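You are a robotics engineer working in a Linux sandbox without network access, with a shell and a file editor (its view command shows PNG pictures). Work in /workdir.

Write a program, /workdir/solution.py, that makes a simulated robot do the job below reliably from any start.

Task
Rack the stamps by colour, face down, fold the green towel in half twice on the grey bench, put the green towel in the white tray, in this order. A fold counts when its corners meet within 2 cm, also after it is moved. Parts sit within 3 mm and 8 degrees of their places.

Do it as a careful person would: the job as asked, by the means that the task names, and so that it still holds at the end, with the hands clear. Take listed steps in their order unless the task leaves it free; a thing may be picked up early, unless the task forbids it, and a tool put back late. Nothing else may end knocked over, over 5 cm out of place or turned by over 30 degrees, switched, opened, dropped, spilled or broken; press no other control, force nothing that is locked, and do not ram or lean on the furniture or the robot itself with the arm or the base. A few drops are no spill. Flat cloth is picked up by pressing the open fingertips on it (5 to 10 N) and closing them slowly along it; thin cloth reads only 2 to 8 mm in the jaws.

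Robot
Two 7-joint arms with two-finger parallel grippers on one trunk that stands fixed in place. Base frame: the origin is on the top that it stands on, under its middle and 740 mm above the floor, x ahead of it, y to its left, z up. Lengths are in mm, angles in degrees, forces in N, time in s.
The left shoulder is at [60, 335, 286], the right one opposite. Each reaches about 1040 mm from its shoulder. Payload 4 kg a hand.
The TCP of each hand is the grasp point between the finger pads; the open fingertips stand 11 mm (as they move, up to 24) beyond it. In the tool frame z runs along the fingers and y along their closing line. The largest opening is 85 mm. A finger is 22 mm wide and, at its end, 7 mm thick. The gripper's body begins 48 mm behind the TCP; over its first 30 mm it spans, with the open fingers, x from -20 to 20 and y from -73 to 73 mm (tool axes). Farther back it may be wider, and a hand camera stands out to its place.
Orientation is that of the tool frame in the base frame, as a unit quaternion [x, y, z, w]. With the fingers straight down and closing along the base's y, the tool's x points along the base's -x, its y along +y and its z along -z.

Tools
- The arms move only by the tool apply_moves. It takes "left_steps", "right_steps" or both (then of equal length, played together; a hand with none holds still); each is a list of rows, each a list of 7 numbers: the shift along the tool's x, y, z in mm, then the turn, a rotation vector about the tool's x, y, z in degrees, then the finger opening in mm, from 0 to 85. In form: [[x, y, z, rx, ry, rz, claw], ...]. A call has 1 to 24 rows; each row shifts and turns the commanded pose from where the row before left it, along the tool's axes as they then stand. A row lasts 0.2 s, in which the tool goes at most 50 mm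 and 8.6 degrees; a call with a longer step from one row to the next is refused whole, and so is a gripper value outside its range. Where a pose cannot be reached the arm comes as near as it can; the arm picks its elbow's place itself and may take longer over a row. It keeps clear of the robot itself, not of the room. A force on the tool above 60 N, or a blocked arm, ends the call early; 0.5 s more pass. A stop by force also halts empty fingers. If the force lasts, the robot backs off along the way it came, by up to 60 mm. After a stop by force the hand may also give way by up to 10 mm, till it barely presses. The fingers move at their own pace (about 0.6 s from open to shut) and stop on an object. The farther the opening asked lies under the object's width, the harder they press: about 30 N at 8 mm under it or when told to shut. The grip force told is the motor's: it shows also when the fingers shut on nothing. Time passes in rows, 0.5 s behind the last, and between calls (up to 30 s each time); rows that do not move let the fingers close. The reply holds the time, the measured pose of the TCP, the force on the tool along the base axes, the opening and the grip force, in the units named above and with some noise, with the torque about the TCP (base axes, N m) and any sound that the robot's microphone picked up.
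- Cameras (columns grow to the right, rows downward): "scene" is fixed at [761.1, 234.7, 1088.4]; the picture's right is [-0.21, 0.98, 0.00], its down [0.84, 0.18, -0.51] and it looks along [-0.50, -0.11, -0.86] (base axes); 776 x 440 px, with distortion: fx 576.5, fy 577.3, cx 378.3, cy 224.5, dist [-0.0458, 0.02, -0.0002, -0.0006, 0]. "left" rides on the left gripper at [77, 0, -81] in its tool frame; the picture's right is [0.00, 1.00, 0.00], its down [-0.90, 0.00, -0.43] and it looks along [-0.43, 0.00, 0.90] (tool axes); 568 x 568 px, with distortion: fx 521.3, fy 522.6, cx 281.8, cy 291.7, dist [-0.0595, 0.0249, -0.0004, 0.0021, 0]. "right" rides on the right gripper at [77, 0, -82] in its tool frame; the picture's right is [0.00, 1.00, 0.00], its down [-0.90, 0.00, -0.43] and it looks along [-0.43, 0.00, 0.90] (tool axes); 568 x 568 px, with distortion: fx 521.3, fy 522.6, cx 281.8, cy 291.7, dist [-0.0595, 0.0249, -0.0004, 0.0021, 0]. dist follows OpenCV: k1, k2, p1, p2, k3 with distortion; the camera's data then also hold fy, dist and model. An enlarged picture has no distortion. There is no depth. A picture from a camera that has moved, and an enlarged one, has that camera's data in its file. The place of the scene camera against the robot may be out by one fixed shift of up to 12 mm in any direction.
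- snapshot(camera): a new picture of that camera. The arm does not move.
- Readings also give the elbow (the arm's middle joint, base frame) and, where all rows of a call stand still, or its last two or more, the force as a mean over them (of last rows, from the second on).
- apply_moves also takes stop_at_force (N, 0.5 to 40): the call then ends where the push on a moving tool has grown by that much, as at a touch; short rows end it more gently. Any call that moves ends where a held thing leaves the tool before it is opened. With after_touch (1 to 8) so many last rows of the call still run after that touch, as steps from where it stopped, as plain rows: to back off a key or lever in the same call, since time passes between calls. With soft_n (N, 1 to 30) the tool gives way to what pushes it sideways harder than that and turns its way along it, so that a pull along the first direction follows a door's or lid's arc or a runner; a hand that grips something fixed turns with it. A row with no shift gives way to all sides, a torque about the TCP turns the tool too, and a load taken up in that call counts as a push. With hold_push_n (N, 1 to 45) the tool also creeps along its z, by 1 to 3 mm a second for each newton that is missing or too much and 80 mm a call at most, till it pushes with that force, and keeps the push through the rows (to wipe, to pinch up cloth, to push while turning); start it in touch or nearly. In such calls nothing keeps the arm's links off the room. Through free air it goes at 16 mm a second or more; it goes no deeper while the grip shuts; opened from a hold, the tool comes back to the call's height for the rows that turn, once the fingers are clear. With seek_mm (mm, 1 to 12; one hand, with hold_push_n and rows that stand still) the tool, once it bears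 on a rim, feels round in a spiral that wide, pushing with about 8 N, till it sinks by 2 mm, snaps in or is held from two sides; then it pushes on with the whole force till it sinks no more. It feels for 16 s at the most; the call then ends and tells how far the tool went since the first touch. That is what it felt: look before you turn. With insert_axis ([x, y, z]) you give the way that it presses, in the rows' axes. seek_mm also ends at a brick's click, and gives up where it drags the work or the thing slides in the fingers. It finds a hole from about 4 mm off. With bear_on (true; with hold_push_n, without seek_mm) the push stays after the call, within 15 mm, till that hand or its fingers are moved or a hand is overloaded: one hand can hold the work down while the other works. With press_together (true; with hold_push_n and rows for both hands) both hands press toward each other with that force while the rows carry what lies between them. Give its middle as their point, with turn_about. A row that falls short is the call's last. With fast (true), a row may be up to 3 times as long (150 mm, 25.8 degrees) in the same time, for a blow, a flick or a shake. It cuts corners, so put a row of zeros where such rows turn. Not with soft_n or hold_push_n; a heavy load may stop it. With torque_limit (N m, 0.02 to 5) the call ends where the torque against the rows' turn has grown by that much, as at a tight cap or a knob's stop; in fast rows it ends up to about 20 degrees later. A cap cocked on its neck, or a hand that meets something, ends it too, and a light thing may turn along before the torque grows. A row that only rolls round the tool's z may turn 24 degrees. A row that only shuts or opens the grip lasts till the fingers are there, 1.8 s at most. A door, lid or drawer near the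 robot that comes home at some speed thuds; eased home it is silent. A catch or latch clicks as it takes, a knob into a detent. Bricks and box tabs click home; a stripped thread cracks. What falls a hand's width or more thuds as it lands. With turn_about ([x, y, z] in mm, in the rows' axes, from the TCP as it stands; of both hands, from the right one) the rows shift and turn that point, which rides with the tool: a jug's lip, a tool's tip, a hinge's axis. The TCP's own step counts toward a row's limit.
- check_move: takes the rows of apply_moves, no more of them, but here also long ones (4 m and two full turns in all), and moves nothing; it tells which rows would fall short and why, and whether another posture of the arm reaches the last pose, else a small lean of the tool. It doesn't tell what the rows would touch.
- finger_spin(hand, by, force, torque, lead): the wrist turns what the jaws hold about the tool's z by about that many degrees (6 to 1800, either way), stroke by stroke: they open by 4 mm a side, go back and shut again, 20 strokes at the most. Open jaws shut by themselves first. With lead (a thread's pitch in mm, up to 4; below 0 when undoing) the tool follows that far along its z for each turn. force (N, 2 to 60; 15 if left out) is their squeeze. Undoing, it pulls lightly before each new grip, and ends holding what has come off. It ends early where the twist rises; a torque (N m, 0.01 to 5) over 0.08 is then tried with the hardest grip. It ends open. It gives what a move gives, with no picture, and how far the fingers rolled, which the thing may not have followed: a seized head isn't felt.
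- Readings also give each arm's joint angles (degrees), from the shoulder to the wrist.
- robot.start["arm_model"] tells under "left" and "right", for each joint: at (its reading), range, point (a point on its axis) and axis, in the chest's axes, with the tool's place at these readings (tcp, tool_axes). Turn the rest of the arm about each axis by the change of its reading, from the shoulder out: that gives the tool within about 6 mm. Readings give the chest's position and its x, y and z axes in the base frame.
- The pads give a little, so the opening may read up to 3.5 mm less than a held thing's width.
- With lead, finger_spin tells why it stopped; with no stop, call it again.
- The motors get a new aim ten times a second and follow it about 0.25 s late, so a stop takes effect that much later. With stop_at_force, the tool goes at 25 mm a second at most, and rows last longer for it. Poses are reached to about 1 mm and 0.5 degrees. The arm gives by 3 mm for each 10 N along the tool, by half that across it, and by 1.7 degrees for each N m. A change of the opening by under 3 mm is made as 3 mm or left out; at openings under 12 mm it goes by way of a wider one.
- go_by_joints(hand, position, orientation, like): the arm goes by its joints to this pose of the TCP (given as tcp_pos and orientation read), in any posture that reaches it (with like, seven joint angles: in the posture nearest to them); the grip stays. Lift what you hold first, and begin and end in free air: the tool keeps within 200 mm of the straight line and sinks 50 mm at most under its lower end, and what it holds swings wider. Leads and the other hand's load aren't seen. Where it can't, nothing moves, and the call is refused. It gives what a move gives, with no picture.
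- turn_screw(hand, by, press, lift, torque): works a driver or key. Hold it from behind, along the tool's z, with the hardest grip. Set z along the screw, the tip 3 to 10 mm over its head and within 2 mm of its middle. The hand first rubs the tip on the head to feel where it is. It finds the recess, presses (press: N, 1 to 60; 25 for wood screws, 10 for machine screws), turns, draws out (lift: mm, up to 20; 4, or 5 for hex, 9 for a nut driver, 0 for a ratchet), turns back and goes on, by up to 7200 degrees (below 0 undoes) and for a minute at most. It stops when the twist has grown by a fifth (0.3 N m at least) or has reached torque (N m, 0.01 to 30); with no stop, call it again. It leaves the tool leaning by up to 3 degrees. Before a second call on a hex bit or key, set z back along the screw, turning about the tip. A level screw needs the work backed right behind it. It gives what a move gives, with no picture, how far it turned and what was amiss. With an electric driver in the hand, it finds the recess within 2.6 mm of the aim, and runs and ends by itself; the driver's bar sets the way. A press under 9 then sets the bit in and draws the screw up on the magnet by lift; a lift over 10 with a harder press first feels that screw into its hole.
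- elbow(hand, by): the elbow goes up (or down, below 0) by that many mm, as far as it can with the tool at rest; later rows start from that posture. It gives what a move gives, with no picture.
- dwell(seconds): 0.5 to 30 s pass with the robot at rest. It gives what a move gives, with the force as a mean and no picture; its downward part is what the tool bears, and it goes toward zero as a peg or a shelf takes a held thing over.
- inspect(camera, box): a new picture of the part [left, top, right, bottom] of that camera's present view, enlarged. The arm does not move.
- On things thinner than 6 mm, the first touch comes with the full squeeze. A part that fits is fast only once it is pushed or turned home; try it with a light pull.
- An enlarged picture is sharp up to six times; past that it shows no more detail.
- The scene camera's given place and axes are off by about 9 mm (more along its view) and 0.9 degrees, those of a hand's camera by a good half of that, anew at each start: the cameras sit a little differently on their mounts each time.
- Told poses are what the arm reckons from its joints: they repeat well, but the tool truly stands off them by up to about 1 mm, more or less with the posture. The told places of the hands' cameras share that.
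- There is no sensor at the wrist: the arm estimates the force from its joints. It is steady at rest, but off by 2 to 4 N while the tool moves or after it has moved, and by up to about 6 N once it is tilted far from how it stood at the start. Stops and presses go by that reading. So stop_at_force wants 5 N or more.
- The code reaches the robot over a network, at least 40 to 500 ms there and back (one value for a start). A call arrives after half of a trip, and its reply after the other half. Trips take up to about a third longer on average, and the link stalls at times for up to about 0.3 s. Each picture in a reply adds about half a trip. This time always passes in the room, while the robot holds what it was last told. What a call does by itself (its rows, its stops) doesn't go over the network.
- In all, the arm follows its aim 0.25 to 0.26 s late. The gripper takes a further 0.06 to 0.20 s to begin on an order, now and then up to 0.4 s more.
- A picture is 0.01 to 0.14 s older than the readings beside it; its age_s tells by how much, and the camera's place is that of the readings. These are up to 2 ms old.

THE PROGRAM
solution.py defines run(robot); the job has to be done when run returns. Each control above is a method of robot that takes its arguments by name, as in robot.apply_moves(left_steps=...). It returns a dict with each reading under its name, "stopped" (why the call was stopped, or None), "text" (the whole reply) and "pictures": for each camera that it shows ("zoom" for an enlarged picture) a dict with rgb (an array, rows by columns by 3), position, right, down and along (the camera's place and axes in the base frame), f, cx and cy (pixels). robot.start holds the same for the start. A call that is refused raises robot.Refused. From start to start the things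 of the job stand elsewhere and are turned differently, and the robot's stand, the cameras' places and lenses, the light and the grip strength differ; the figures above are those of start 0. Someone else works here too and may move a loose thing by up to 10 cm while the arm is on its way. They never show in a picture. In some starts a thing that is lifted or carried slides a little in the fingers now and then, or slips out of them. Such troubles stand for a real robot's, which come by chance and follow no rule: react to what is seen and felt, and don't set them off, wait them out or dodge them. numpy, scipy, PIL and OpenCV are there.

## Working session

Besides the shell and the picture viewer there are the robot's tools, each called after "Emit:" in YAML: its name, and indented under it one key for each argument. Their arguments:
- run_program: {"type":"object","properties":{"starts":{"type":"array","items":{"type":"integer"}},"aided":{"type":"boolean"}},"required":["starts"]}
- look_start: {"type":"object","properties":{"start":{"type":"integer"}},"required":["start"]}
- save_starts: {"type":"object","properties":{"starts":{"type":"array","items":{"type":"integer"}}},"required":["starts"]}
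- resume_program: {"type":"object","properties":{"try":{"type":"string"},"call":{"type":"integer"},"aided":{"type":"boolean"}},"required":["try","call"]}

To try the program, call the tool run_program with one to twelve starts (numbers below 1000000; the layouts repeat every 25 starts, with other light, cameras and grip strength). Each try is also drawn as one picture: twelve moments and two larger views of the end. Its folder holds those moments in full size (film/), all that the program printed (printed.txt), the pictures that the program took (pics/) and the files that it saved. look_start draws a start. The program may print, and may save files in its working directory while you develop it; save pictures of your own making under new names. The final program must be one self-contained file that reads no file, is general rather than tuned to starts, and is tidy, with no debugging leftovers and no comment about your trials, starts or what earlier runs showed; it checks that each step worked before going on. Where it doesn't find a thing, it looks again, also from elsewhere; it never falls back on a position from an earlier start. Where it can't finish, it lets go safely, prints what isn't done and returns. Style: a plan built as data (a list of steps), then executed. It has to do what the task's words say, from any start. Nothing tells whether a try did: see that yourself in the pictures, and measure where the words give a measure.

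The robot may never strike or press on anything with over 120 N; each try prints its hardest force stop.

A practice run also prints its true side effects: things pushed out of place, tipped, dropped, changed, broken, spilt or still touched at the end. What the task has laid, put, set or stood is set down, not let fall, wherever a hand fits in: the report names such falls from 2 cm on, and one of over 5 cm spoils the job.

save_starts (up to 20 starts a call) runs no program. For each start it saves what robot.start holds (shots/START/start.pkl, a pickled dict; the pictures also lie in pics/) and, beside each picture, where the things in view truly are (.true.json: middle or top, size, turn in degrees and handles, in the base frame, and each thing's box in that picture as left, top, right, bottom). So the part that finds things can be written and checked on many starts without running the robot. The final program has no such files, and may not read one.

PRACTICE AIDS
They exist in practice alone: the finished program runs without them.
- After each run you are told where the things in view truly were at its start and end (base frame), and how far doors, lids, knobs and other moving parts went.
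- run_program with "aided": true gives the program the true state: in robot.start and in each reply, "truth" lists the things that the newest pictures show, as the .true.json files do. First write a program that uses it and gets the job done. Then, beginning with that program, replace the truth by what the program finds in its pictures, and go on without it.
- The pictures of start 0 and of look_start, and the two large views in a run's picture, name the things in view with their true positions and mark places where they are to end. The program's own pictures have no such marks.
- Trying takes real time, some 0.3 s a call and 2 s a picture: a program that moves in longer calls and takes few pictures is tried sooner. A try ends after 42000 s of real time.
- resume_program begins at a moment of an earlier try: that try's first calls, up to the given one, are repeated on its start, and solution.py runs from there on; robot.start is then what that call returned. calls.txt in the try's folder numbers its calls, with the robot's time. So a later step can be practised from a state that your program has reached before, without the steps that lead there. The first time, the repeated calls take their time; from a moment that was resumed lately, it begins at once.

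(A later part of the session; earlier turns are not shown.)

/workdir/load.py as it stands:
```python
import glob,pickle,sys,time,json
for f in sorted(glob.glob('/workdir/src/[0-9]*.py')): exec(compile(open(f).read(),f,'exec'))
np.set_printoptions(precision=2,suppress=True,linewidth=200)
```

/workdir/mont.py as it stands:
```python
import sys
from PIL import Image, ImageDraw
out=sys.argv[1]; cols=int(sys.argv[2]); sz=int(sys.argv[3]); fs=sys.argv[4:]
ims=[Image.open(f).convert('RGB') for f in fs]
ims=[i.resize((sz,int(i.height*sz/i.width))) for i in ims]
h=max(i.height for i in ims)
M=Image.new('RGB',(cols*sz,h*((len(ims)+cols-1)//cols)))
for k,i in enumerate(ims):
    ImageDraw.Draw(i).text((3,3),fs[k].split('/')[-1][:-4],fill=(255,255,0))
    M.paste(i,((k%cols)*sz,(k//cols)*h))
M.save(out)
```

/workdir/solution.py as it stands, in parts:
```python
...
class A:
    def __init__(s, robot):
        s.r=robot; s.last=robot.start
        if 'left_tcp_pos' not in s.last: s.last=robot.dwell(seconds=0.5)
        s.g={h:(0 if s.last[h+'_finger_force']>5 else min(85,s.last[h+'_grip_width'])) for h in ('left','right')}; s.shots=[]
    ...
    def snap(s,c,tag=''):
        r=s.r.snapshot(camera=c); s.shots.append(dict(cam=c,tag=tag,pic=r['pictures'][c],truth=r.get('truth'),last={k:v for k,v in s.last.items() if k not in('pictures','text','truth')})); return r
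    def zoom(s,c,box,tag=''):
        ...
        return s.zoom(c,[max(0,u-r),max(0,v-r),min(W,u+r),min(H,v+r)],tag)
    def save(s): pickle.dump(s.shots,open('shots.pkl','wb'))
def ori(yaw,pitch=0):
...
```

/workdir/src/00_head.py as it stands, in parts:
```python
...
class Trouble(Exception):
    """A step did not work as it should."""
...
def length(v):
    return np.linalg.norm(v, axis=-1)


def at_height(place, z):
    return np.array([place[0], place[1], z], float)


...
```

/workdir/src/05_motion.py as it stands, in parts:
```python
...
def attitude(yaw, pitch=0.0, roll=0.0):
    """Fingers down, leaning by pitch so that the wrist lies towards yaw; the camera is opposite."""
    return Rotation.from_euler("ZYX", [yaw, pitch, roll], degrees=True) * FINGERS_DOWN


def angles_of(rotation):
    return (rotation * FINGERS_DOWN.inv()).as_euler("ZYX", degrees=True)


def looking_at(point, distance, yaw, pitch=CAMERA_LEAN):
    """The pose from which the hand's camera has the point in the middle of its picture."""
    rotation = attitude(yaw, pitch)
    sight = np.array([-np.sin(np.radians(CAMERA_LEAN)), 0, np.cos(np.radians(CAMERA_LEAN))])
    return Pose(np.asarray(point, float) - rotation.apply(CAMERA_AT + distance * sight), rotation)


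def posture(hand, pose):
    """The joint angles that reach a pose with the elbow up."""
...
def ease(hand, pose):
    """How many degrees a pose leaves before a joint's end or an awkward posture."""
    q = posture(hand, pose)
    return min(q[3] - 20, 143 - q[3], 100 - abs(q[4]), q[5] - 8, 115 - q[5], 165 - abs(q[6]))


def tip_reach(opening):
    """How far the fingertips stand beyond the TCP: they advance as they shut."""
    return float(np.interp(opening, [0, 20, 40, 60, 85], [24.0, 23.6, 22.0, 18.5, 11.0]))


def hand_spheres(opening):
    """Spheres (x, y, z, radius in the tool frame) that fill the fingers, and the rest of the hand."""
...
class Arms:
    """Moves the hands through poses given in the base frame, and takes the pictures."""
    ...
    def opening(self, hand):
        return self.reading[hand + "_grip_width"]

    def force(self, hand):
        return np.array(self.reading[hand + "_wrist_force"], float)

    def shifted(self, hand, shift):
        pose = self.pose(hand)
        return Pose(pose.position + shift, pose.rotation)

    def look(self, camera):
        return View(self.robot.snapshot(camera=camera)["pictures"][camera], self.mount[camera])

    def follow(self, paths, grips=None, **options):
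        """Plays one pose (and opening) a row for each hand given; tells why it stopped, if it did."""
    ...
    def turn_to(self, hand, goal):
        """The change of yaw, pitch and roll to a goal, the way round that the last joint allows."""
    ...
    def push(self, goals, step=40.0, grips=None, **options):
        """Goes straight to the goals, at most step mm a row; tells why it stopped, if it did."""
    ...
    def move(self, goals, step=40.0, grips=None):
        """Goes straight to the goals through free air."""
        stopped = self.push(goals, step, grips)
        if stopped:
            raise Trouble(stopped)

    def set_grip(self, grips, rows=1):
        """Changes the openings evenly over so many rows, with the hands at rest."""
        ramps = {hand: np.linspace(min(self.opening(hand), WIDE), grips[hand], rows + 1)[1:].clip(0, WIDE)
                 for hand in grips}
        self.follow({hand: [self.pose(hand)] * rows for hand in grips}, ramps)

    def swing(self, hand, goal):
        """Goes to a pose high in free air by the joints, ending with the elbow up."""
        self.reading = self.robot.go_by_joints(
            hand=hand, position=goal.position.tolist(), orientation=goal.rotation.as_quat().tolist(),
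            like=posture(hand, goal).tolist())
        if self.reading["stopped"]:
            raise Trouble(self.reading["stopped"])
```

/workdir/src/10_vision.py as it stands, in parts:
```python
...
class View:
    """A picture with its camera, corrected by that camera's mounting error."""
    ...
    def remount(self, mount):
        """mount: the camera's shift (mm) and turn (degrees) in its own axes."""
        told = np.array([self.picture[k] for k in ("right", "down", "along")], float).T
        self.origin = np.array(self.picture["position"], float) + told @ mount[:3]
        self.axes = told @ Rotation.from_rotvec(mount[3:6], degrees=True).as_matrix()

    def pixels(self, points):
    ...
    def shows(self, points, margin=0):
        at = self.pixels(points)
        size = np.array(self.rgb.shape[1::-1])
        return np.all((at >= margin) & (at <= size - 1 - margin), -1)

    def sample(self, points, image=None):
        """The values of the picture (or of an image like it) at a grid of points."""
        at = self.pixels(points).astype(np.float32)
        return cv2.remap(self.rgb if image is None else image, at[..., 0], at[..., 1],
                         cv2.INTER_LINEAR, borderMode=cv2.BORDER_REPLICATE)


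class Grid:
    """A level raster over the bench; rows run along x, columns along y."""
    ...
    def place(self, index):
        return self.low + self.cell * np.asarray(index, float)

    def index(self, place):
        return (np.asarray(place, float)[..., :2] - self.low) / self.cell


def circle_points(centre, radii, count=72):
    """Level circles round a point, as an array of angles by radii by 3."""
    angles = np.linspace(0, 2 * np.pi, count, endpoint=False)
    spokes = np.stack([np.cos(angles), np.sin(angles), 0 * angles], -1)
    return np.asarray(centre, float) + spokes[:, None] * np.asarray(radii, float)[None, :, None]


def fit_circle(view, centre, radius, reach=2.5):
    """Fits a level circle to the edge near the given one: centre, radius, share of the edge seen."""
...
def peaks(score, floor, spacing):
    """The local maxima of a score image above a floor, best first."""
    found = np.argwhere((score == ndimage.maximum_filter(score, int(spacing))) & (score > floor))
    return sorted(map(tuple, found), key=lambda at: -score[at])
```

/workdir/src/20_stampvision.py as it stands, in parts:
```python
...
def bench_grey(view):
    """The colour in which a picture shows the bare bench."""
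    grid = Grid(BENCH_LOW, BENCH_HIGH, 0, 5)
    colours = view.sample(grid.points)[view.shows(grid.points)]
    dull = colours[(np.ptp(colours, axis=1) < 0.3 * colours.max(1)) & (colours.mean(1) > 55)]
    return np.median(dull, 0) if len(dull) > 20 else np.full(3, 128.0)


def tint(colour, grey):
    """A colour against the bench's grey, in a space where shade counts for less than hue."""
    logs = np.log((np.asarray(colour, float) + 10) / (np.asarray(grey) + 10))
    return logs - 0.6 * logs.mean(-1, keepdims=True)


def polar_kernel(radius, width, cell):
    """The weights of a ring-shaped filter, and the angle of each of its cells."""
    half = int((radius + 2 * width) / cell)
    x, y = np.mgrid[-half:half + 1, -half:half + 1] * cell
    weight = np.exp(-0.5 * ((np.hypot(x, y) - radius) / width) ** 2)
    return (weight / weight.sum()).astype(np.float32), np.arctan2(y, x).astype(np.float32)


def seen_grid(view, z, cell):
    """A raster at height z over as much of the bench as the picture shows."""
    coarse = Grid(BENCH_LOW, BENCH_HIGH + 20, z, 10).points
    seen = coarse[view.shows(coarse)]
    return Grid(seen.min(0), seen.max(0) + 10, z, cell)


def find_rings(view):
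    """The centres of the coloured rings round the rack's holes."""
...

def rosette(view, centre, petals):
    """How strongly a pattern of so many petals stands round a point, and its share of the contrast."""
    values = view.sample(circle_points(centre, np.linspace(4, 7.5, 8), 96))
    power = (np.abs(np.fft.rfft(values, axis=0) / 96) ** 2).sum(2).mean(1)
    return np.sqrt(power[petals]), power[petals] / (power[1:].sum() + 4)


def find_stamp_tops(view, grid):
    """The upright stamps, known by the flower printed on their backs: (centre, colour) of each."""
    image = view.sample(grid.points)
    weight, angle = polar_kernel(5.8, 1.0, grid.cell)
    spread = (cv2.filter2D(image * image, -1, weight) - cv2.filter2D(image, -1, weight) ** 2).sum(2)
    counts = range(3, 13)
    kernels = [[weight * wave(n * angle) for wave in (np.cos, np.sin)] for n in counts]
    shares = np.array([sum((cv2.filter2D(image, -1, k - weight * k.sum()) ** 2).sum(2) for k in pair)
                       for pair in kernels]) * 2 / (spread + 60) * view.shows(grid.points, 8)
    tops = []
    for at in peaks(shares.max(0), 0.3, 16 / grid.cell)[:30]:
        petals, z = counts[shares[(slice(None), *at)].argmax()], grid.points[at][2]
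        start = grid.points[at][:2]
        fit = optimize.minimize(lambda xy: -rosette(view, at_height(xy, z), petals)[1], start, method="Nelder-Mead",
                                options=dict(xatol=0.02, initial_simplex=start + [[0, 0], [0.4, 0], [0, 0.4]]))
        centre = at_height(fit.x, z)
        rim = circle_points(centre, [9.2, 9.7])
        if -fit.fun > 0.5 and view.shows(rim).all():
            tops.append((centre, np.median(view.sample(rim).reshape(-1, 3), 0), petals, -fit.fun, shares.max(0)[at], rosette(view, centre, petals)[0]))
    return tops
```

```bash
cd /workdir; python3 - <<'EOF'
s=open('src/20_stampvision.py').read()
s=s[:s.index('def rosette')]+'''def rosette(view, centre, petals):
    """The share of the contrast round a point that repeats so many times in a turn, and its depth."""
    values = view.sample(circle_points(centre, np.linspace(3.5, 8, 8), 96))
    power = (np.abs(np.fft.rfft(values, axis=0) / 96) ** 2).sum(2).mean(1)
    return (power[petals] + power[2 * petals]) / (power[1:].sum() + 2), np.sqrt(power[petals])


def find_stamp_tops(view, grid):
    """The stamps that stand on their faces, known by the flowers on their backs: (centre, colour)."""
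    image = view.sample(grid.points)
    weight, angle = polar_kernel(6.2, 0.6, grid.cell)
    spread = (cv2.filter2D(image * image, -1, weight) - cv2.filter2D(image, -1, weight) ** 2).sum(2)
    counts = range(3, 13)
    kernels = [[weight * wave(n * angle) for wave in (np.cos, np.sin)] for n in counts]
    shares = np.array([sum((cv2.filter2D(image, -1, k - weight * k.sum()) ** 2).sum(2) for k in pair)
                       for pair in kernels]) * 2 / (spread + 40) * view.shows(grid.points, 8)
    tops = []
    for at in peaks(shares.max(0), 0.25, 10 / grid.cell)[:40]:
        petals, start, z = counts[shares[(slice(None), *at)].argmax()], grid.points[at][:2], grid.points[at][2]
        fit = optimize.minimize(lambda xy: -rosette(view, at_height(xy, z), petals)[0], start, method="Nelder-Mead",
                                options=dict(xatol=0.02, fatol=1, initial_simplex=start + 0.3 * np.eye(3, 2)))
        centre = at_height(fit.x, z)
        share, depth = rosette(view, centre, petals)
        outline = circle_points(centre, [9.6, 13.0])
        rim, outside = view.sample(outline).transpose(1, 0, 2)
        colour = np.median(rim, 0)
        uneven = np.percentile(length(rim - colour), 75)
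        if (share > 0.65 and uneven < 8 + 0.6 * depth and view.shows(outline).all()
                and np.percentile(length(outside - rim), 70) > max(15, uneven)):
            tops.append((centre, colour))
    return tops


def colour_name(shade):
    """The everyday name of a tint."""
    names = {"red": (0.5, -0.45, -0.5), "orange": (0.5, 0.0, -0.6), "yellow": (0.4, 0.3, -0.6),
             "green": (-0.3, 0.2, -0.3), "blue": (-0.5, -0.2, 0.2), "purple": (-0.1, -0.4, 0.1),
             "pink": (0.3, -0.1, 0.0), "white": (0.15, 0.15, 0.1), "black": (-0.4, -0.4, -0.4)}
    return min(names, key=lambda name: length(shade - names[name]))


def calibrate(views, sightings, points, free):
    """The mounting error that makes a camera's sightings (view, point, pixel) agree, and the points.

    The points are found along with it where they are free."""
    def misfit(values):
        for view in views:
            view.remount(values[:6])
        places = values[6:].reshape(-1, 3) if free else points
        errors = [views[view].pixels(places[point]) - pixel for view, point, pixel in sightings]
        return np.r_[np.ravel(errors), values[:3] / 6, values[3:6] / 0.6]

    fit = optimize.least_squares(misfit, np.r_[np.zeros(6), points.ravel() if free else []], loss="soft_l1")
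    misfit(fit.x)
    return fit.x[:6], fit.x[6:].reshape(-1, 3) if free else points
'''
open('src/20_stampvision.py','w').write(s)
EOF
cat > src/30_stamps.py <<'EOF'
# ---------------------------------------------------------------- racking the stamps

STAMP_OPENING, STAMP_RELEASE = 36.0, 29.0
GRIP_DEPTH = 20.0
CARRY_HEIGHT = 75.0


def fixed_posts(hand):
    """The pole and the other arm, as upright cylinders (x, y, radius, height)."""
    x, y = SHOULDER[hand][:2]
    return [(0, 0, 62, 170), (0, 0, 25, 1500), (x, -y, 48, 230), (x, -y, 64, 760)]


def clearance(pose, opening, posts, floor=lambda points: 0.0):
    """The least gap between the hand and the wall, the floor under it and upright cylinders."""
    posts, gaps = np.array(posts, float), []
    for spheres, spare in zip(hand_spheres(opening), (0, 4)):
        points = pose.position + pose.rotation.apply(spheres[:, :3])
        beside = length(points[:, None, :2] - posts[:, :2]) - posts[:, 2]
        above = points[:, None, 2] - posts[:, 3]
        apart = np.where((beside > 0) & (above > 0), np.hypot(beside, above), np.maximum(beside, above))
        apart = np.minimum(apart.min(1), points[:, 1] - BENCH_LOW[1])
        gaps.append((apart - spheres[:, 3]).min() - spare)
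    return min(gaps)


def grip_on_top(top, yaw, pitch):
    """The pose in which the fingers reach GRIP_DEPTH down the sides of an upright stamp."""
    rotation = attitude(yaw, pitch)
    lean = np.radians(abs(pitch))
    pad = np.asarray(top, float) + UP * (11 * (np.cos(lean) + np.sin(lean)) - GRIP_DEPTH)
    return Pose(pad - rotation.apply(UP * (tip_reach(2 * STAMP_RADIUS) - 11)), rotation)


class StampWork:
    """Puts each stamp into the hole of its colour. The left arm reaches all of them clear of the wall."""

    def __init__(self, arms):
        self.arms, self.hand = arms, "left"
        self.holes = np.zeros((0, 3))
        self.shades = np.zeros((0, 3))
        self.loose = {}
        self.racked = set()

    def name(self, stamp):
        return colour_name(self.shades[stamp]) + " stamp"

    def view_from(self, pose, opening=WIDE):
        self.arms.move({self.hand: pose}, grips={self.hand: opening})
        return self.arms.look(self.hand)

    def overview(self, distance=330):
        """Pictures from above of the stretch of bench beside the wall."""
        for x, y in ((220, -100), (220, -265), (340, -290), (340, -110), (340, 70), (220, 70)):
            yield self.view_from(looking_at([x, y, STAMP_HEIGHT], distance, 90))

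    def find_rack(self):
        """Finds the holes and their colours, and from views of them the camera's mounting error."""
        for view in itertools.chain(self.overview(), self.overview(260)):
            rings = find_rings(view)
            if len(rings) >= 3:
                break
        else:
            raise Trouble("the rack is not to be seen")
        for distance in (330, 270):
            view = self.view_from(looking_at((rings.min(0) + rings.max(0)) / 2, distance, 90, 20))
            rings = find_rings(view)
            if len(rings) < 3:
                raise Trouble("the rack is not to be seen from above")
        views = [view] + [self.view_from(looking_at(rings.mean(0), 215, yaw, pitch))
                          for yaw, pitch in ((30, 10), (90, 0), (150, 10), (220, -5))]
        for _ in range(2):
            sightings = [(number, length(rings - ring).argmin(), view.pixels(ring))
                         for number, view in enumerate(views) for ring in find_rings(view)
                         if length(rings - ring).min() < 20]
            mount, rings = calibrate(views, sightings, rings, free=True)
        if np.abs(rings[:, 2] - RACK_HEIGHT).max() > 3:
            raise Trouble("the views of the rack do not agree")
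        self.arms.mount[self.hand], self.holes = mount, rings
        self.shades = np.median([[tint(np.median(view.sample(circle_points(ring, [RING_MIDDLE]))[:, 0], 0), grey)
                                  for ring in rings] for view, grey in zip(views, map(bench_grey, views))], 0)
        log("mount", mount, "holes", rings.mean(0), [self.name(i) for i in range(len(rings))])

    def top_height(self):
        return STAMP_HEIGHT + self.holes[:, 2].mean() - RACK_HEIGHT

    def sight(self, view, grid=None):
        """The stamps that a picture shows upright on the bench, as (centre, tint)."""
        grey = bench_grey(view)
        return [(centre, tint(colour, grey))
                for centre, colour in find_stamp_tops(view, grid or seen_grid(view, self.top_height(), 0.5))
                if length(self.holes[:, :2] - centre[:2]).min() > 20]

    def survey(self, distance=330):
        """Finds the loose stamps and pairs them with the empty holes by colour."""
        groups = []
        for view in self.overview(distance):
            for centre, shade in self.sight(view):
                group = next((group for group in groups if length(group[0][:3] - centre) < 5), None)
                if group is None:
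                    groups.append(group := [])
                group.append(np.r_[centre, shade])
        found = np.array([np.median(group, 0) for group in groups]).reshape(-1, 6)
        wanted = [stamp for stamp in range(len(self.holes)) if stamp not in self.racked]
        unlike = np.minimum(length(found[:, None, 3:] - self.shades[wanted]), 0.6)
        self.loose = {wanted[j]: found[i, :3] for i, j in zip(*optimize.linear_sum_assignment(unlike ** 2))
                      if unlike[i, j] < 0.6}
        log("survey", [len(g) for g in groups], {self.name(k): v[:2] for k, v in self.loose.items()})

    def posts(self, without):
        others = [(*top[:2], STAMP_RADIUS, STAMP_HEIGHT) for stamp, top in self.loose.items() if stamp != without]
        racked = [(*self.holes[stamp][:2], STAMP_RADIUS, STAMP_HEIGHT + 8) for stamp in self.racked]
        return fixed_posts(self.hand) + others + racked

    def merit(self, pose, opening, posts):
        """How roomy and easy a pose and the way straight up from it are."""
        raised = Pose(pose.position + CARRY_HEIGHT * UP, pose.rotation)
        gap = min(clearance(pose, opening, posts), clearance(raised, opening, posts))
        return min(gap, 10) + min(gap, 3) * 4 + min(min(ease(self.hand, pose), ease(self.hand, raised)), 10)

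    def choose_grip(self, stamp):
        """The pitch of the hand, and its yaw at the stamp and at the hole, that leave it most room."""
        posts, choices = self.posts(stamp), []
        seat = at_height(self.holes[stamp], STAMP_HEIGHT)
        for pitch in (0, 10, -10, 20, -20, 30, -30):
            def best(top, opening):
                return max((self.merit(grip_on_top(top, yaw, pitch), opening, posts) - abs(yaw - 135) / 200, yaw)
                           for yaw in range(-30, 270, 15))
            (take, take_yaw), (put, put_yaw) = best(self.loose[stamp], STAMP_OPENING), best(seat, STAMP_RELEASE)
            choices.append((take + put - abs(pitch) / 10, pitch, take_yaw, put_yaw))
        log("grip", max(choices))
        return max(choices)[1:]

    def near(self, view, top, reach):
        """The centre of the stamp's back that a picture shows within reach of a place."""
        tops = find_stamp_tops(view, Grid(top[:2] - reach - 10, top[:2] + reach + 10, top[2], 0.4))
        return min((centre for centre, _ in tops), key=lambda centre: length(centre - top), default=None)

    def take(self, stamp):
        """Picks a stamp up; gives the yaw for the hole, and the stamp's back in the tool frame."""
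        arms, hand = self.arms, self.hand
        pitch, yaw, put_yaw = self.choose_grip(stamp)
        view = self.view_from(grip_on_top(self.loose[stamp] + CARRY_HEIGHT * UP, yaw, pitch), STAMP_OPENING + 14)
        top = self.near(view, self.loose[stamp], 5)
        log("seen", top - self.loose[stamp])
        arms.move({hand: grip_on_top(top + (GRIP_DEPTH + 6) * UP, yaw, pitch)}, 20, {hand: STAMP_OPENING})
        if arms.push({hand: grip_on_top(top, yaw, pitch)}, 5, stop_at_force=8):
            raise Trouble("the fingers met something beside the " + self.name(stamp))
        arms.set_grip({hand: 0}, 3)
        gripped = arms.pose(hand)
        log("gripped", arms.opening(hand), arms.force(hand), gripped.rotation.inv().apply(top - gripped.position), angles_of(gripped.rotation))
        arms.move({hand: arms.shifted(hand, CARRY_HEIGHT * UP)}, 20)
        upright = Rotation.from_euler("z", put_yaw - yaw, degrees=True) * gripped.rotation
        return upright, gripped.rotation.inv().apply(top - gripped.position)

    def rack(self, stamp):
        arms, hand = self.arms, self.hand
        log("==", self.name(stamp))
        upright, back = self.take(stamp)

        def over_hole(height):
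            return Pose(self.holes[stamp] + (STAMP_HEIGHT + height) * UP - upright.apply(back), upright)

        arms.move({hand: over_hole(CARRY_HEIGHT - RACK_HEIGHT)}, 25)
        arms.move({hand: over_hole(5)}, 15)
        view, pose = arms.look(hand), arms.pose(hand)
        top = self.near(view, pose.position + pose.rotation.apply(back), 4)
        log("in hand", None if top is None else pose.rotation.inv().apply(top - pose.position) - back)
        log("rings", [(c - h)[:2] for h in self.holes for c, r, s in [fit_circle(view, h, RING_RADIUS)] if s > 0.8])
        if top is not None:
            back = pose.rotation.inv().apply(top - pose.position)
        arms.move({hand: over_hole(3)})
        log("over", arms.pose(hand).position - over_hole(0).position, angles_of(arms.pose(hand).rotation), arms.force(hand))
        stop = arms.push({hand: over_hole(-RACK_HEIGHT)}, 2.5, stop_at_force=7)
        log("down", arms.pose(hand).position - over_hole(0).position, arms.force(hand), stop)
        if arms.pose(hand).position[2] > over_hole(-15).position[2]:
            arms.follow({hand: [arms.pose(hand)] * 2}, hold_push_n=10, seek_mm=3, insert_axis=upright.inv().apply(-UP).tolist())
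            log("seek", arms.pose(hand).position - over_hole(0).position, arms.force(hand), arms.reading["text"][:300])
        arms.set_grip({hand: STAMP_RELEASE})
        arms.move({hand: over_hole(CARRY_HEIGHT - RACK_HEIGHT)}, 20)
        del self.loose[stamp]
        self.racked.add(stamp)
EOF
cat > dbg.py <<'EOF'
# ---- development only
import pickle as _pickle, time as _time
np.set_printoptions(precision=2, suppress=True, linewidth=220)
class Spy:
    cur = None
    def __init__(s, robot):
        s._r = robot; s.start = robot.start; s.Refused = robot.Refused; s.n = 0; s.shots = []; s.last = robot.start; s.truth = robot.start.get('truth'); Spy.cur = s; s.tag = ''; s.t0 = _time.time()
        s.logf = open('log.txt', 'w')
    def __getattr__(s, name):
        f = getattr(s._r, name)
        def call(**kw):
            r = f(**kw); s.n += 1
            if 'left_tcp_pos' in r: s.last = r
            if r.get('stopped'): log('  [stop]', r['stopped'][:110])
            for k in r:
                if 'sound' in k or 'hear' in k: log('  [sound]', k, r[k])
            for c, p in (r.get('pictures') or {}).items():
                s.truth = r.get('truth')
                s.shots.append(dict(n=s.n, cam=kw.get('camera', c), kind=c, tag=s.tag, pic=p, truth=r.get('truth'), last={k: v for k, v in s.last.items() if k not in ('pictures', 'text', 'truth')}))
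            return r
        return call
    def save(s, **extra):
        _pickle.dump(dict(shots=s.shots, **extra), open('shots.pkl', 'wb')); s.logf.flush()
def log(*a):
    s = Spy.cur
    if s is None: print(*a); return
    print(f"[{s.n} {s.last.get('t')}s {_time.time()-s.t0:.0f}]", *[str(x).replace('array', '').replace('np.float64', '').replace('\n', '') for x in a], file=s.logf, flush=True)
def thing(name):
    return next((t for t in (Spy.cur.truth or []) if t['name'].startswith(name)), None)
EOF
cat > exp.py <<'EOF'
def run(robot):
    robot = Spy(robot); arms = Arms(robot)
    try:
        arms.swing("right", Pose(np.array([610., -180, 615]), attitude(-75, 0, 50)))
        log(arms.reading['right_joint angles'], arms.reading['right_elbow'])
        arms.swing("left", looking_at([300, 0, 50], 330, 90))
        w = StampWork(arms); w.find_rack(); w.survey()
        for s in sorted(w.loose, key=lambda s: length(w.loose[s] - w.holes.mean(0))):
            w.rack(s)
        w.view_from(looking_at(w.holes.mean(0), 270, 90, 20))
    finally:
        robot.save(mount=arms.mount)
EOF
cat > mk.sh <<'EOF'
#!/bin/bash
# development build: sources + spy + experiment
cd /workdir; (for f in src/[0-9]*.py dbg.py ${1:-exp.py}; do cat $f; echo; echo; done) > solution.py; python3 -m py_compile solution.py
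EOF
chmod +x mk.sh; ./mk.sh; echo "exec(open('/workdir/dbg.py').read())" >> load.py; python3 -c "
exec(open('load.py').read())
print(posture('right',Pose(np.array([610., -180, 615]), attitude(-75, 0, 50))))
print(posture('left',looking_at([300, 0, 50], 330, 90)), posture('left',Pose(np.array([350,100,330.]),attitude(90))))
S=pickle.load(open('runs/005_start13/shots.pkl','rb'))
m=np.array([4.62,-0.54,-0.78,-0.01,0.13,0.01])
T={t['name'].split()[0]:t['centre'] for t in S[2]['truth']+S[3]['truth'] if 'stamp' in t['name']}
for s in S:
    if s['cam']!='left': continue
    v=View(s['pic'],m); t=time.time(); o=[]
    for c,col in find_stamp_tops(v,seen_grid(v,50,0.5)):
        n=min(T,key=lambda n:length(c[:2]-T[n][:2])); o.append((n,round(float(length(c[:2]-T[n][:2])),1)))
    print(o,time.time()-t)
"
```

```text
[15.44  5.19  0.   64.55  0.39 60.26 89.53]
[ 34.04   2.07   0.   117.14 -28.03  49.4   72.29] [38.42  8.48  0.   93.02 -0.   78.5  51.58]
[('green', 0.9), ('red', 0.5), ('purple', 1.2), ('black', 0.5)] 3.0157310962677
[('green', 1.1), ('blue', 1.0)] 2.73414945602417
[('blue', 0.4), ('white', 0.7)] 1.4718780517578125
[] 1.4963691234588623
[('blue', 0.3), ('white', 0.7)] 1.8217737674713135
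[('blue', 0.5), ('green', 0.9)] 1.8242824077606201
[('green', 0.4)] 2.7795703411102295
[('blue', 0.4), ('green', 0.5)] 1.8994896411895752
[('green', 0.9), ('red', 0.4)] 5.275219678878784
```

```bash
cd /workdir; cat > t1.py <<'EOF'
exec(open('load.py').read())
S=pickle.load(open('runs/005_start13/shots.pkl','rb'))
m=np.array([4.62,-0.54,-0.78,-0.01,0.13,0.01])
T={t['name'].split()[0]:t['centre'] for t in S[2]['truth']+S[3]['truth'] if 'stamp' in t['name']}
rows=[]
for k in (2,3,4):
    v=View(S[k]['pic'],m); row=[]
    for n,c in T.items():
        c=np.array(c)-[0,0.5,0]
        im=v.sample(Grid(c-16,c+15.99,50,0.2).points).astype(np.uint8)
        row.append(im)
    rows.append(np.hstack(row))
cv2.imwrite('view/a.png',np.vstack(rows)[...,::-1])
EOF
python3 t1.py
```

```text
(no output)
```

View /workdir/view/a.png

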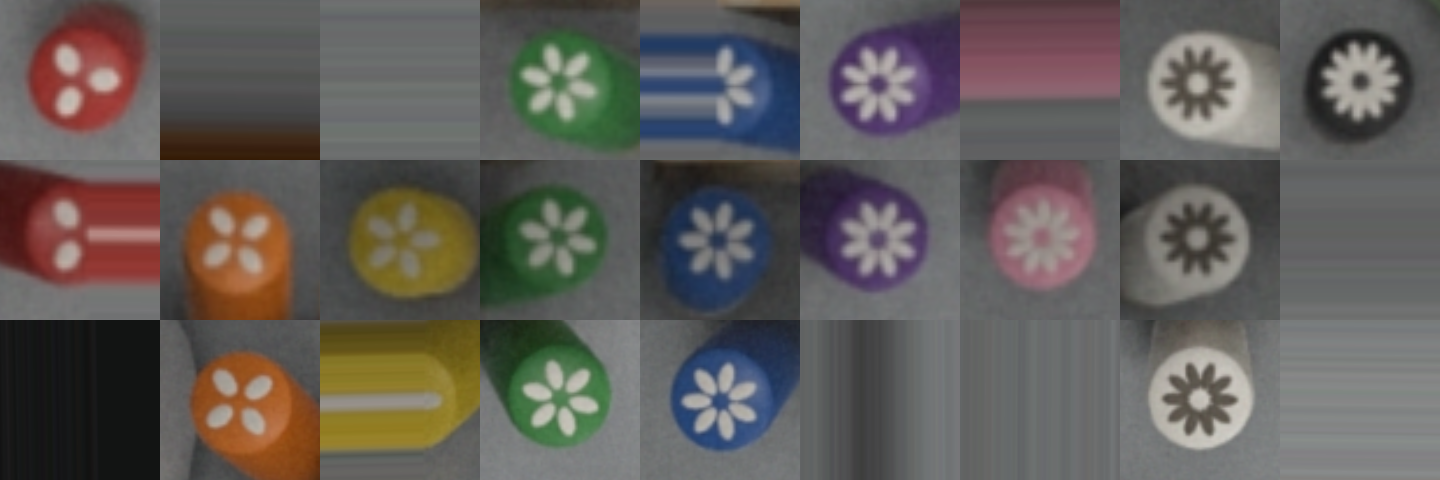

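```bash
cd /workdir; sed -i 's/\[9.6, 13.0\]/[8.8, 12.5]/; s/np.linspace(3.5, 8, 8)/np.linspace(3.5, 7.5, 8)/' src/20_stampvision.py; cat > t1.py <<'EOF'
exec(open('load.py').read())
src=open('src/20_stampvision.py').read().replace("        if (share > 0.65","        DBG.append((centre,petals,shares.max(0)[at],share,depth,uneven,np.percentile(length(outside - rim), 70)))\n        if (share > 0.65")
exec(src)
S=pickle.load(open('runs/005_start13/shots.pkl','rb'))
m=np.array([4.62,-0.54,-0.78,-0.01,0.13,0.01])
T={t['name'].split()[0]:t['centre'] for t in S[2]['truth']+S[3]['truth'] if 'stamp' in t['name']}
for s in S[2:5]+S[-3:]:
    if s['cam']!='left': continue
    v=View(s['pic'],m); DBG=[]
    print(len(find_stamp_tops(v,seen_grid(v,50,0.5))))
    for c,*r in DBG:
        n=min(T,key=lambda n:length(c[:2]-T[n][:2])); d=length(c[:2]-T[n][:2])
        if d<4 or r[2]>0.55: print('   ',n if d<4 else '--',round(d,1),np.array(r))
EOF
python3 t1.py
```

```text
4
    green 0.9 [ 6.    0.83  0.95 34.78 16.96 49.37]
    red 0.5 [ 3.    0.76  0.94 43.2  17.08 91.32]
    purple 1.2 [ 8.    0.76  0.94 27.16 19.32 70.7 ]
    white 1.3 [ 10.     0.69   0.92  22.41  25.57 123.2 ]
    -- 88.6 [ 3.    0.61  0.62 18.79 39.59 17.86]
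    black 0.5 [11.    0.55  0.95 23.38 14.38 90.12]
    -- 258.7 [ 3.    0.48  0.57  8.2  18.76 40.52]
4
    green 1.1 [ 6.    0.86  0.97 27.94 13.1  54.45]
    blue 1.0 [ 7.    0.83  0.96 24.21 11.33 38.29]
    purple 0.9 [ 8.    0.76  0.95 23.81 15.99 59.72]
    orange 1.2 [ 4.    0.74  0.91 31.26 29.76 72.38]
    yellow 0.4 [ 5.    0.72  0.87 15.3  15.21 64.98]
    white 1.3 [ 10.     0.62   0.88  17.16  26.06 118.68]
    pink 0.5 [ 9.    0.56  0.71  7.75 18.98 69.48]
    -- 159.6 [ 3.    0.44  0.56  4.7  13.76  7.09]
4
    green 0.6 [ 6.    0.84  0.97 39.85 15.45 85.03]
    blue 0.4 [ 7.    0.79  0.94 35.67 21.57 80.64]
    orange 0.7 [ 4.    0.76  0.92 36.85 29.45 83.01]
    white 0.7 [ 10.     0.7    0.97  32.4   19.45 128.45]
2
    green 1.0 [ 6.    0.82  0.97 36.36 20.13 61.72]
    red 0.4 [ 3.    0.75  0.93 43.92 19.8  94.46]
    -- 84.8 [ 3.    0.64  0.93 22.1  39.92 28.46]
    -- 10.1 [ 3.    0.63  0.63 33.05 87.2  31.93]
    -- 119.6 [ 3.    0.56  0.6  13.26 29.81 14.  ]
    black 0.6 [ 11.     0.56   0.91  23.99  24.07 124.02]
    -- 107.4 [ 3.    0.55  0.57 11.7  58.45 18.11]
```

```bash
cd /workdir; python3 - <<'EOF'
s=open('src/20_stampvision.py').read()
s=s.replace("(power[1:].sum() + 2)","(power[2:].sum() + 2)")
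s=s.replace("if (share > 0.65 and uneven < 8 + 0.6 * depth and","if (share > 0.65 and uneven < 25 + depth and").replace("> max(15, uneven))","> max(15, 1.5 * uneven))")
open('src/20_stampvision.py','w').write(s)
EOF
python3 t1.py | head -30; ./mk.sh
```

```text
6
    green 0.9 [ 6.    0.83  0.98 34.88 17.74 49.13]
    red 0.6 [ 3.    0.76  0.96 43.23 17.99 91.6 ]
    purple 1.2 [ 8.    0.76  0.96 27.22 19.52 71.14]
    white 1.3 [ 10.     0.69   0.94  22.49  24.95 123.67]
    -- 88.3 [ 3.    0.61  0.9  19.07 39.94 17.16]
    -- 41.8 [ 3.    0.61  0.69 24.15 89.98 36.16]
    -- 119.0 [ 3.    0.58  0.67 16.24 35.8  25.53]
    -- 99.8 [ 3.    0.57  0.6  19.   35.17 17.07]
    black 0.5 [11.    0.55  0.96 23.43 14.4  91.48]
    -- 47.8 [  3.     0.53   0.58  11.15  26.07 125.97]
    -- 113.6 [ 3.    0.52  0.65 18.93 68.9  38.01]
    -- 19.6 [ 3.    0.52  0.67 19.56 38.   28.13]
    -- 101.4 [ 3.    0.52  0.69 17.96 40.96 10.09]
    -- 53.9 [ 3.    0.51  0.63 20.87 94.06 22.95]
    -- 258.3 [ 3.    0.48  0.72  8.41 17.83 47.9 ]
    -- 252.1 [ 3.    0.47  0.61  7.82 16.63 33.97]
    -- 107.3 [ 3.    0.47  0.59 11.29 18.57 20.13]
    -- 25.4 [ 3.    0.47  0.69 18.88 66.53 25.86]
    -- 57.5 [  3.     0.46   0.55  21.61 102.1   33.05]
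    -- 67.0 [ 3.    0.46  0.57 19.56 94.25 48.44]
    -- 11.0 [ 3.    0.46  0.6  22.64 54.78 17.75]
    -- 77.0 [ 3.    0.46  0.74  9.91 37.3  14.77]
    -- 120.3 [ 3.    0.43  0.64  6.79 23.5  23.87]
    -- 102.3 [ 3.    0.43  0.6   8.1  53.11 46.86]
    -- 107.2 [ 3.    0.43  0.73 10.97 35.45 26.23]
    -- 10.3 [ 3.    0.42  0.56 20.29 62.18 41.42]
    -- 110.3 [ 3.    0.42  0.73 12.24 58.16 52.87]
    -- 124.1 [ 3.    0.42  0.59  5.53 20.96 21.52]
    -- 59.8 [ 3.    0.42  0.66 13.91 46.57 22.63]
```

Emit:
run_program:
  starts: [13]
  aided: true

```text
start 13: the program crashed; ended at 233 s after 131 calls; force stops 1, the hardest at 60 N; side effects: st red is still touched; st orange is still touched; picture: runs/006_start13/film.png
truly, at the start (base frame, mm): red clay stamp middle [337.0, -38.0, 25.0], turned -29.0 degrees; orange clay stamp middle [75.0, -256.0, 25.0], turned -54.0 degrees; yellow clay stamp middle [268.0, -307.0, 25.0], turned 21.0 degrees; green clay stamp middle [229.0, -112.0, 25.0], turned -45.0 degrees; blue clay stamp middle [226.0, -226.0, 25.0], turned 64.0 degrees; purple clay stamp middle [323.0, -157.0, 25.0], turned 66.0 degrees; pink clay stamp middle [367.0, -250.0, 25.0], turned 57.0 degrees; white clay stamp middle [240.0, -163.0, 25.0], turned 125.0 degrees; black clay stamp middle [240.0, 18.0, 25.0], turned -5.0 degrees; green towel middle [179.0, 123.0, 20.0], its own corners [[291.0, 185.0, 1.0], [193.0, 156.0, 1.0], [12.0, 123.0, 1.0], [120.0, 16.0, 1.0]], 27% lying open; grey bench top [100.0, 150.0, 0.0], turned 90.0 degrees; towel tray top [250.0, 510.0, 4.0], turned 90.0 degrees
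truly, at the end (base frame, mm): red clay stamp middle [96.0, -215.0, 66.0], turned -74.0 degrees; orange clay stamp middle [76.0, -233.0, 56.0], turned -114.0 degrees; yellow clay stamp middle [95.0, -127.0, 33.0], turned 20.0 degrees; green clay stamp middle [139.0, -214.0, 33.0], turned 75.0 degrees; blue clay stamp middle [140.0, -171.0, 33.0], turned 79.0 degrees; purple clay stamp middle [140.0, -126.0, 33.0], turned 51.0 degrees; pink clay stamp middle [367.0, -250.0, 25.0], turned 57.0 degrees; white clay stamp middle [184.0, -170.0, 33.0], turned 125.0 degrees; black clay stamp middle [184.0, -126.0, 33.0], turned 89.0 degrees; green towel middle [179.0, 123.0, 20.0], its own corners [[291.0, 185.0, 1.0], [193.0, 156.0, 1.0], [12.0, 123.0, 1.0], [120.0, 16.0, 1.0]], 27% lying open; grey bench top [100.0, 150.0, 0.0], turned 90.0 degrees; towel tray top [250.0, 510.0, 4.0], turned 90.0 degrees
Traceback (most recent call last):
  File "solution.py", line 622, in run
    w.rack(s)
    ~~~~~~^^^
  File "solution.py", line 563, in rack
    arms.move({hand: over_hole(5)}, 15)
    ~~~~~~~~~^^^^^^^^^^^^^^^^^^^^^^^^^^
  File "solution.py", line 181, in move
    raise Trouble(stopped)
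<run_path>.Trouble: stopped in row 3 (left hand): the force on the tool passed its limit at 60 N (the readings are from after the stop); the commanded pose is now the measured one
```

```bash
cd /workdir; R=runs/006_start13; grep -v "rings\|\[stop" $R/log.txt | cut -c1-220; python3 mont.py view/a.png 4 400 $(ls $R/pics/*.png | tail -8)
```

```text
[1 4.4s 3] [13.8, 5.2, -1.9, 64.6, 1.0, 60.1, 89.2] [98.1, -326.0, 704.7]
[16 23.5s 21] mount [ 3.87 -0.56 -0.69 -0.08  0.34 -0.14] holes [ 139.71 -170.45   30.53] ['black stamp', 'blue stamp', 'white stamp', 'green stamp', 'purple stamp', 'red stamp', 'orange stamp', 'pink stamp', 'yellow sta
[28 51.1s 53] survey [3, 3, 4, 2, 4, 4, 4, 4, 2] {'green stamp': ([ 228.56, -112.77]), 'blue stamp': ([ 226.48, -226.57]), 'purple stamp': ([ 322.4 , -157.54]), 'orange stamp': ([  75.33, -256.95]), 'red stamp': ([336.28
[28 51.1s 53] == white stamp
[28 51.1s 53] grip (64.0, 0, 135, 135)
[30 57.4s 57] seen [0.53 0.39 0.  ]
[33 62.5s 60] gripped 21.6 [1.6 0.8 1.4] [0.44 0.59 3.27] [134.82   0.11  -0.04]
[37 67.3s 65] in hand None
[38 68.5s 66] over [ 0.09 -0.7   2.74] [134.87   0.     0.  ] [0.7 0.2 1.4]
[39 71.9s 70] down [  0.29  -0.8  -22.06] [0.3 1.2 1.2] stopped in row 14 (left hand): the force on the tool changed by as much as was asked; the commanded pose now lies on the row's line, as far along as the tool got
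[41 74.3s 71] == blue stamp
[41 74.3s 71] grip (63.925, 0, 135, 150)
[43 76.2s 73] seen [-0.32  0.08  0.  ]
[46 81.0s 77] gripped 22.0 [-0.4  0.   1. ] [-0.49  0.22  3.77] [134.97  -0.42   0.18]
[50 86.0s 83] in hand None
[51 87.2s 85] over [-0.68  0.31  2.64] [149.87  -0.3    0.2 ] [0.1 0.3 1.5]
[52 90.6s 88] down [ -0.18  -0.19 -21.86] [0.9 0.9 1.6] stopped in row 14 (left hand): the force on the tool changed by as much as was asked; the commanded pose now lies on the row's line, as far along as the tool got
[54 93.2s 90] == green stamp
[54 93.2s 90] grip (62.4, -10, 135, 255)
[56 94.6s 92] seen [0.25 0.17 0.  ]
[59 99.5s 95] gripped 22.0 [-0.5  0.1  1.2] [-1.53  0.07  5.52] [135.17  -9.97  -0.11]
[63 106.1s 103] in hand None
[64 107.4s 104] over [-0.18  0.07  3.08] [-104.68   -9.89    0.05] [ 0.2  1.3 -1. ]
[65 110.5s 108] down [ -0.48  -0.23 -22.02] [0.6 0.4 1.6] stopped in row 13 (left hand): the force on the tool changed by as much as was asked; the commanded pose now lies on the row's line, as far along as the tool got
[67 113.0s 109] == orange stamp
[67 113.0s 110] grip ((8.893558185463547), -30, 240, 15)
[69 114.5s 111] seen [-1.45  0.78  0.  ]
[72 119.4s 115] gripped 22.0 [-0.5  1.1  1. ] [-2.95  0.06  8.12] [-119.35  -29.91   -0.31]
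[77 124.8s 122] in hand None
[78 126.0s 123] over [ -9.25 -56.63  45.29] [179.79 -29.55  -0.54] [0.2 1.4 1.8]
[80 127.6s 125] down [ -9.25 -56.63  45.09] [0.4 1.5 1.9] None
[81 147.4s 147] seek [ -5.95 -59.63  -0.41] [1.5 3.9 9.3] t: 147.4left_tcp_pos: [83.6, -232.2, 85.6]left_orientation: [0.966, 0.018, -0.256, 0.002]left_wrist_force: [1.5, 3.9, 9.3]left_mean force: [-0.77, 2.02, 7.96]left
[83 149.6s 149] == purple stamp
[83 149.6s 150] grip (63.925, 0, 135, 120)
[85 152.1s 152] seen [ 0.56 -0.34  0.  ]
[88 157.1s 155] gripped 22.0 [-0.2  0.6  2.3] [-0.25  0.36  3.97] [134.97  -0.06   0.15]
[92 162.1s 161] in hand [ 0.8  -0.08  0.  ]
[93 163.3s 162] over [-0.01 -0.39  2.21] [120.1    0.02   0.26] [0.3 0.4 1.1]
[94 166.4s 165] down [  0.19  -0.39 -21.99] [0.3 2.2 1.7] stopped in row 12 (left hand): the force on the tool changed by as much as was asked; the commanded pose now lies on the row's line, as far along as the tool got
[96 169.0s 168] == yellow stamp
[96 169.0s 168] grip ((62.350081815228506), 0, 135, 135)
[98 171.7s 170] seen [-0.18 -0.14  0.  ]
[101 176.6s 174] gripped 21.6 [0.9 0.8 0.1] [ 0.36 -0.48  3.37] [135.08  -0.21   0.09]
[105 182.1s 181] in hand None
[106 183.2s 182] over [-0.74 -0.37  3.75] [135.08  -0.11   0.04] [0.1 1.3 0.6]
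[107 186.4s 186] down [  0.46   0.33 -21.85] [0.3 0.6 2.4] stopped in row 13 (left hand): the force on the tool changed by as much as was asked; the commanded pose now lies on the row's line, as far along as the tool got
[109 189.6s 188] == black stamp
[109 189.6s 188] grip (62.55, -10, 135, 225)
[111 191.5s 190] seen [ 0.63 -0.07  0.  ]
[114 196.6s 194] gripped 22.0 [-1.3  1.6  1.1] [-0.72 -0.27  4.87] [135.19  -9.95  -0.36]
[118 202.6s 203] in hand None
[119 203.8s 204] over [-0.44 -1.07  3.32] [-134.89   -9.89   -0.13] [0.8 0.2 0.8]
[120 205.3s 206] down [-0.44 -0.27 -0.48] [0.6 0.7 1.6] stopped in row 4 (left hand): the force on the tool changed by as much as was asked; the commanded pose now lies on the row's line, as far along as the tool got
[121 216.2s 220] seek [  1.06   1.23 -23.48] [-1.   1.7  0.7] t: 216.2left_tcp_pos: [185.6, -124.2, 61.6]left_orientation: [0.918, 0.383, -0.092, 0.042]left_wrist_force: [-1.0, 1.7, 0.7]left_mean force: [-0.12, 1.8, 7.64
[123 218.6s 222] == red stamp
[123 218.6s 222] grip ((57.14979213766331), 20, 165, 120)
[125 221.2s 224] seen [ 0.39 -0.41  0.  ]
[128 227.0s 229] gripped 22.0 [ 0.8 -0.3  0.2] [ 2.46 -0.29  7.78] [164.95  19.99   0.03]
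```

View /workdir/view/a.png

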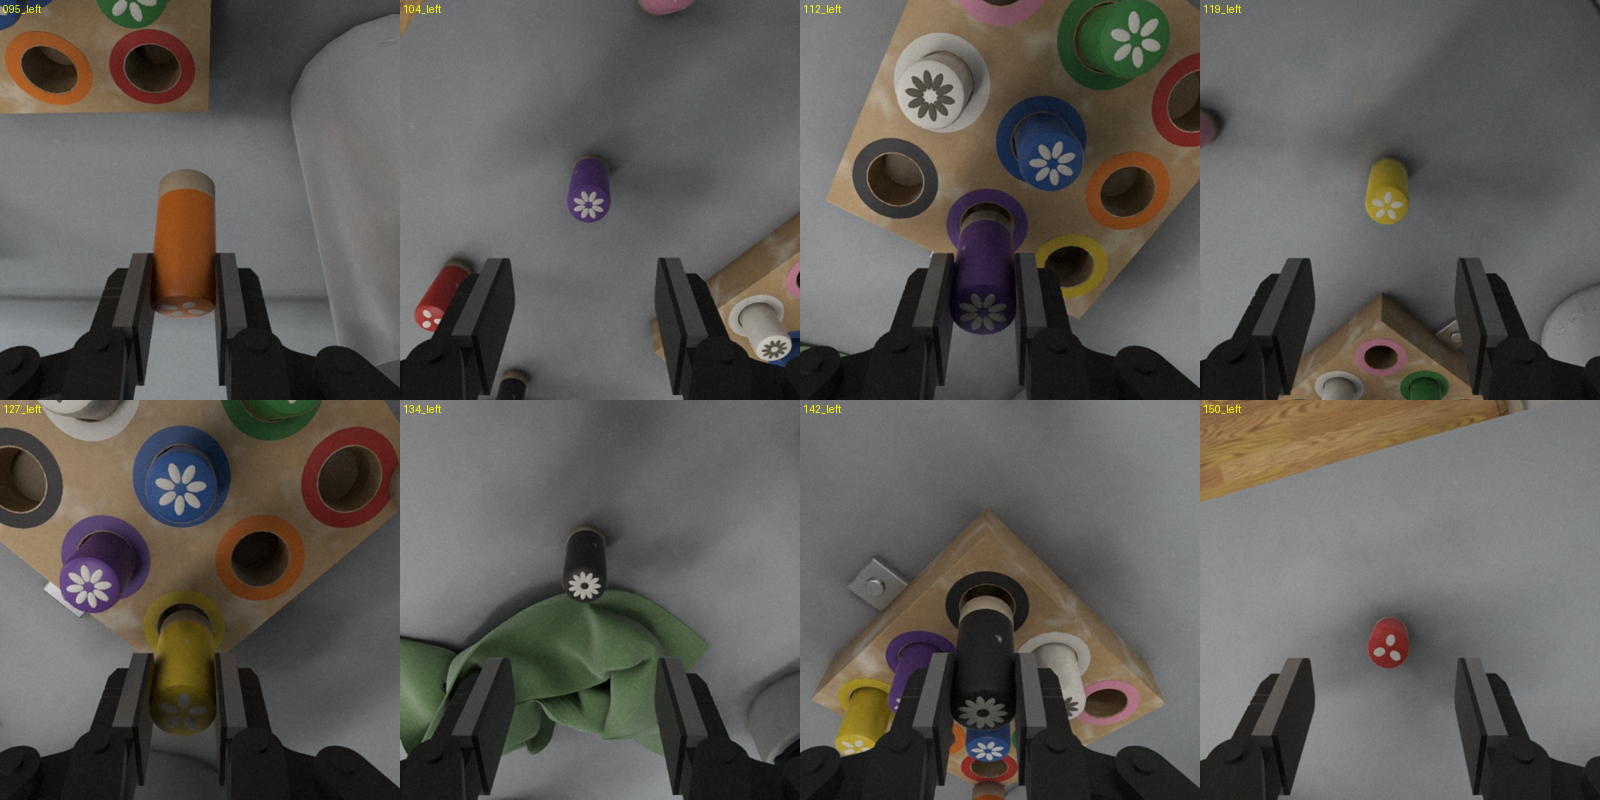

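```bash
cd /workdir
python3 - <<'EOF'
s=open('src/05_motion.py').read()
s=s.replace('''        stopped = self.push(goals, step, grips)
        if stopped:
            raise Trouble(stopped)
''','''        stopped = self.push(goals, step, grips)
        if stopped:
            raise Trouble(stopped)
        for hand, goal in goals.items():
            if self.miss(hand, goal) > 8:
                log(self.reading["text"])
                raise Trouble(f"the {hand} hand did not get to {goal.position.round()}")

    def miss(self, hand, goal):
        """How far a hand stands from a pose, in mm or degrees."""
        pose = self.pose(hand)
        return max(length(pose.position - goal.position), np.degrees((pose.rotation.inv() * goal.rotation).magnitude()))

    def settle(self, hand, goal):
        """Goes to a pose close by and corrects what the motors leave over."""
        for _ in range(4):
            if self.miss(hand, goal) > 0.4:
                self.move({hand: goal}, 10)
''')
open('src/05_motion.py','w').write(s)
s=open('src/30_stamps.py').read()
s=s.replace('''    def view_from(self, pose, opening=WIDE):
        self.arms.move({self.hand: pose}, grips={self.hand: opening})
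''','''    def travel(self, goal, opening, step=40):
        """Goes to a pose over the stamps; next to the wall or a post, the hand turns out in the open."""
        arms, hand = self.arms, self.hand
        start, turn = arms.pose(hand), arms.turn_to(hand, goal)
        gaps = [clearance(Pose(start.position + part * (goal.position - start.position),
                               attitude(*(angles_of(start.rotation) + part * turn))), opening, fixed_posts(hand))
                for part in np.linspace(0, 1, 20)]
        way = [goal]
        if min(gaps) < min(25, gaps[0] - 1, gaps[-1] - 1):
            middle = at_height(OPEN_SPOT, max(start.position[2], goal.position[2]) + 10)
            way = [Pose(middle, start.rotation), Pose(middle, goal.rotation), goal]
        for pose in way:
            arms.move({hand: pose}, step, {hand: opening})

    def view_from(self, pose, opening=WIDE):
        self.travel(pose, opening)
''')
s=s.replace("CARRY_HEIGHT = 75.0","CARRY_HEIGHT = 80.0\nOPEN_SPOT = (260.0, -180.0)")
s=s.replace("arms.move({hand: over_hole(CARRY_HEIGHT - RACK_HEIGHT)}, 25)\n        arms.move({hand: over_hole(5)}, 15)","self.travel(over_hole(CARRY_HEIGHT - RACK_HEIGHT), 0, 25)\n        arms.move({hand: over_hole(15)}, 15)")
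s=s.replace("arms.move({hand: over_hole(3)})","arms.push({hand: over_hole(3)}, 4, stop_at_force=7)\n        arms.settle(hand, over_hole(3))")
s=s.replace('''        log("rings", [(c - h)[:2] for h in self.holes for c, r, s in [fit_circle(view, h, RING_RADIUS)] if s > 0.8])
        if top is not None:
            back = pose.rotation.inv().apply(top - pose.position)
''','''        t = thing(self.name(stamp).split()[0] + " clay")
        log("true", t and (np.array(t["centre"]) + 25 * UP - pose.position - pose.rotation.apply(back), t["tilt"]), arms.opening(hand))
''')
s=s.replace('''        log("seen", top - self.loose[stamp])''','''        if top is None:
            raise Trouble("gone")
        log("seen", top - self.loose[stamp])''')
open('src/30_stamps.py','w').write(s)
s=open('exp.py').read()
s=s.replace('''            w.rack(s)
''','''            for attempt in range(2):
                try:
                    if s in w.loose: w.rack(s)
                    break
                except Trouble as e:
                    log("TROUBLE", e); arms.look("left")
                    arms.push({"left": arms.shifted("left", 50 * UP)}); w.survey()
''')
open('exp.py','w').write(s)
EOF
./mk.sh
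```

```text
(no output)
```

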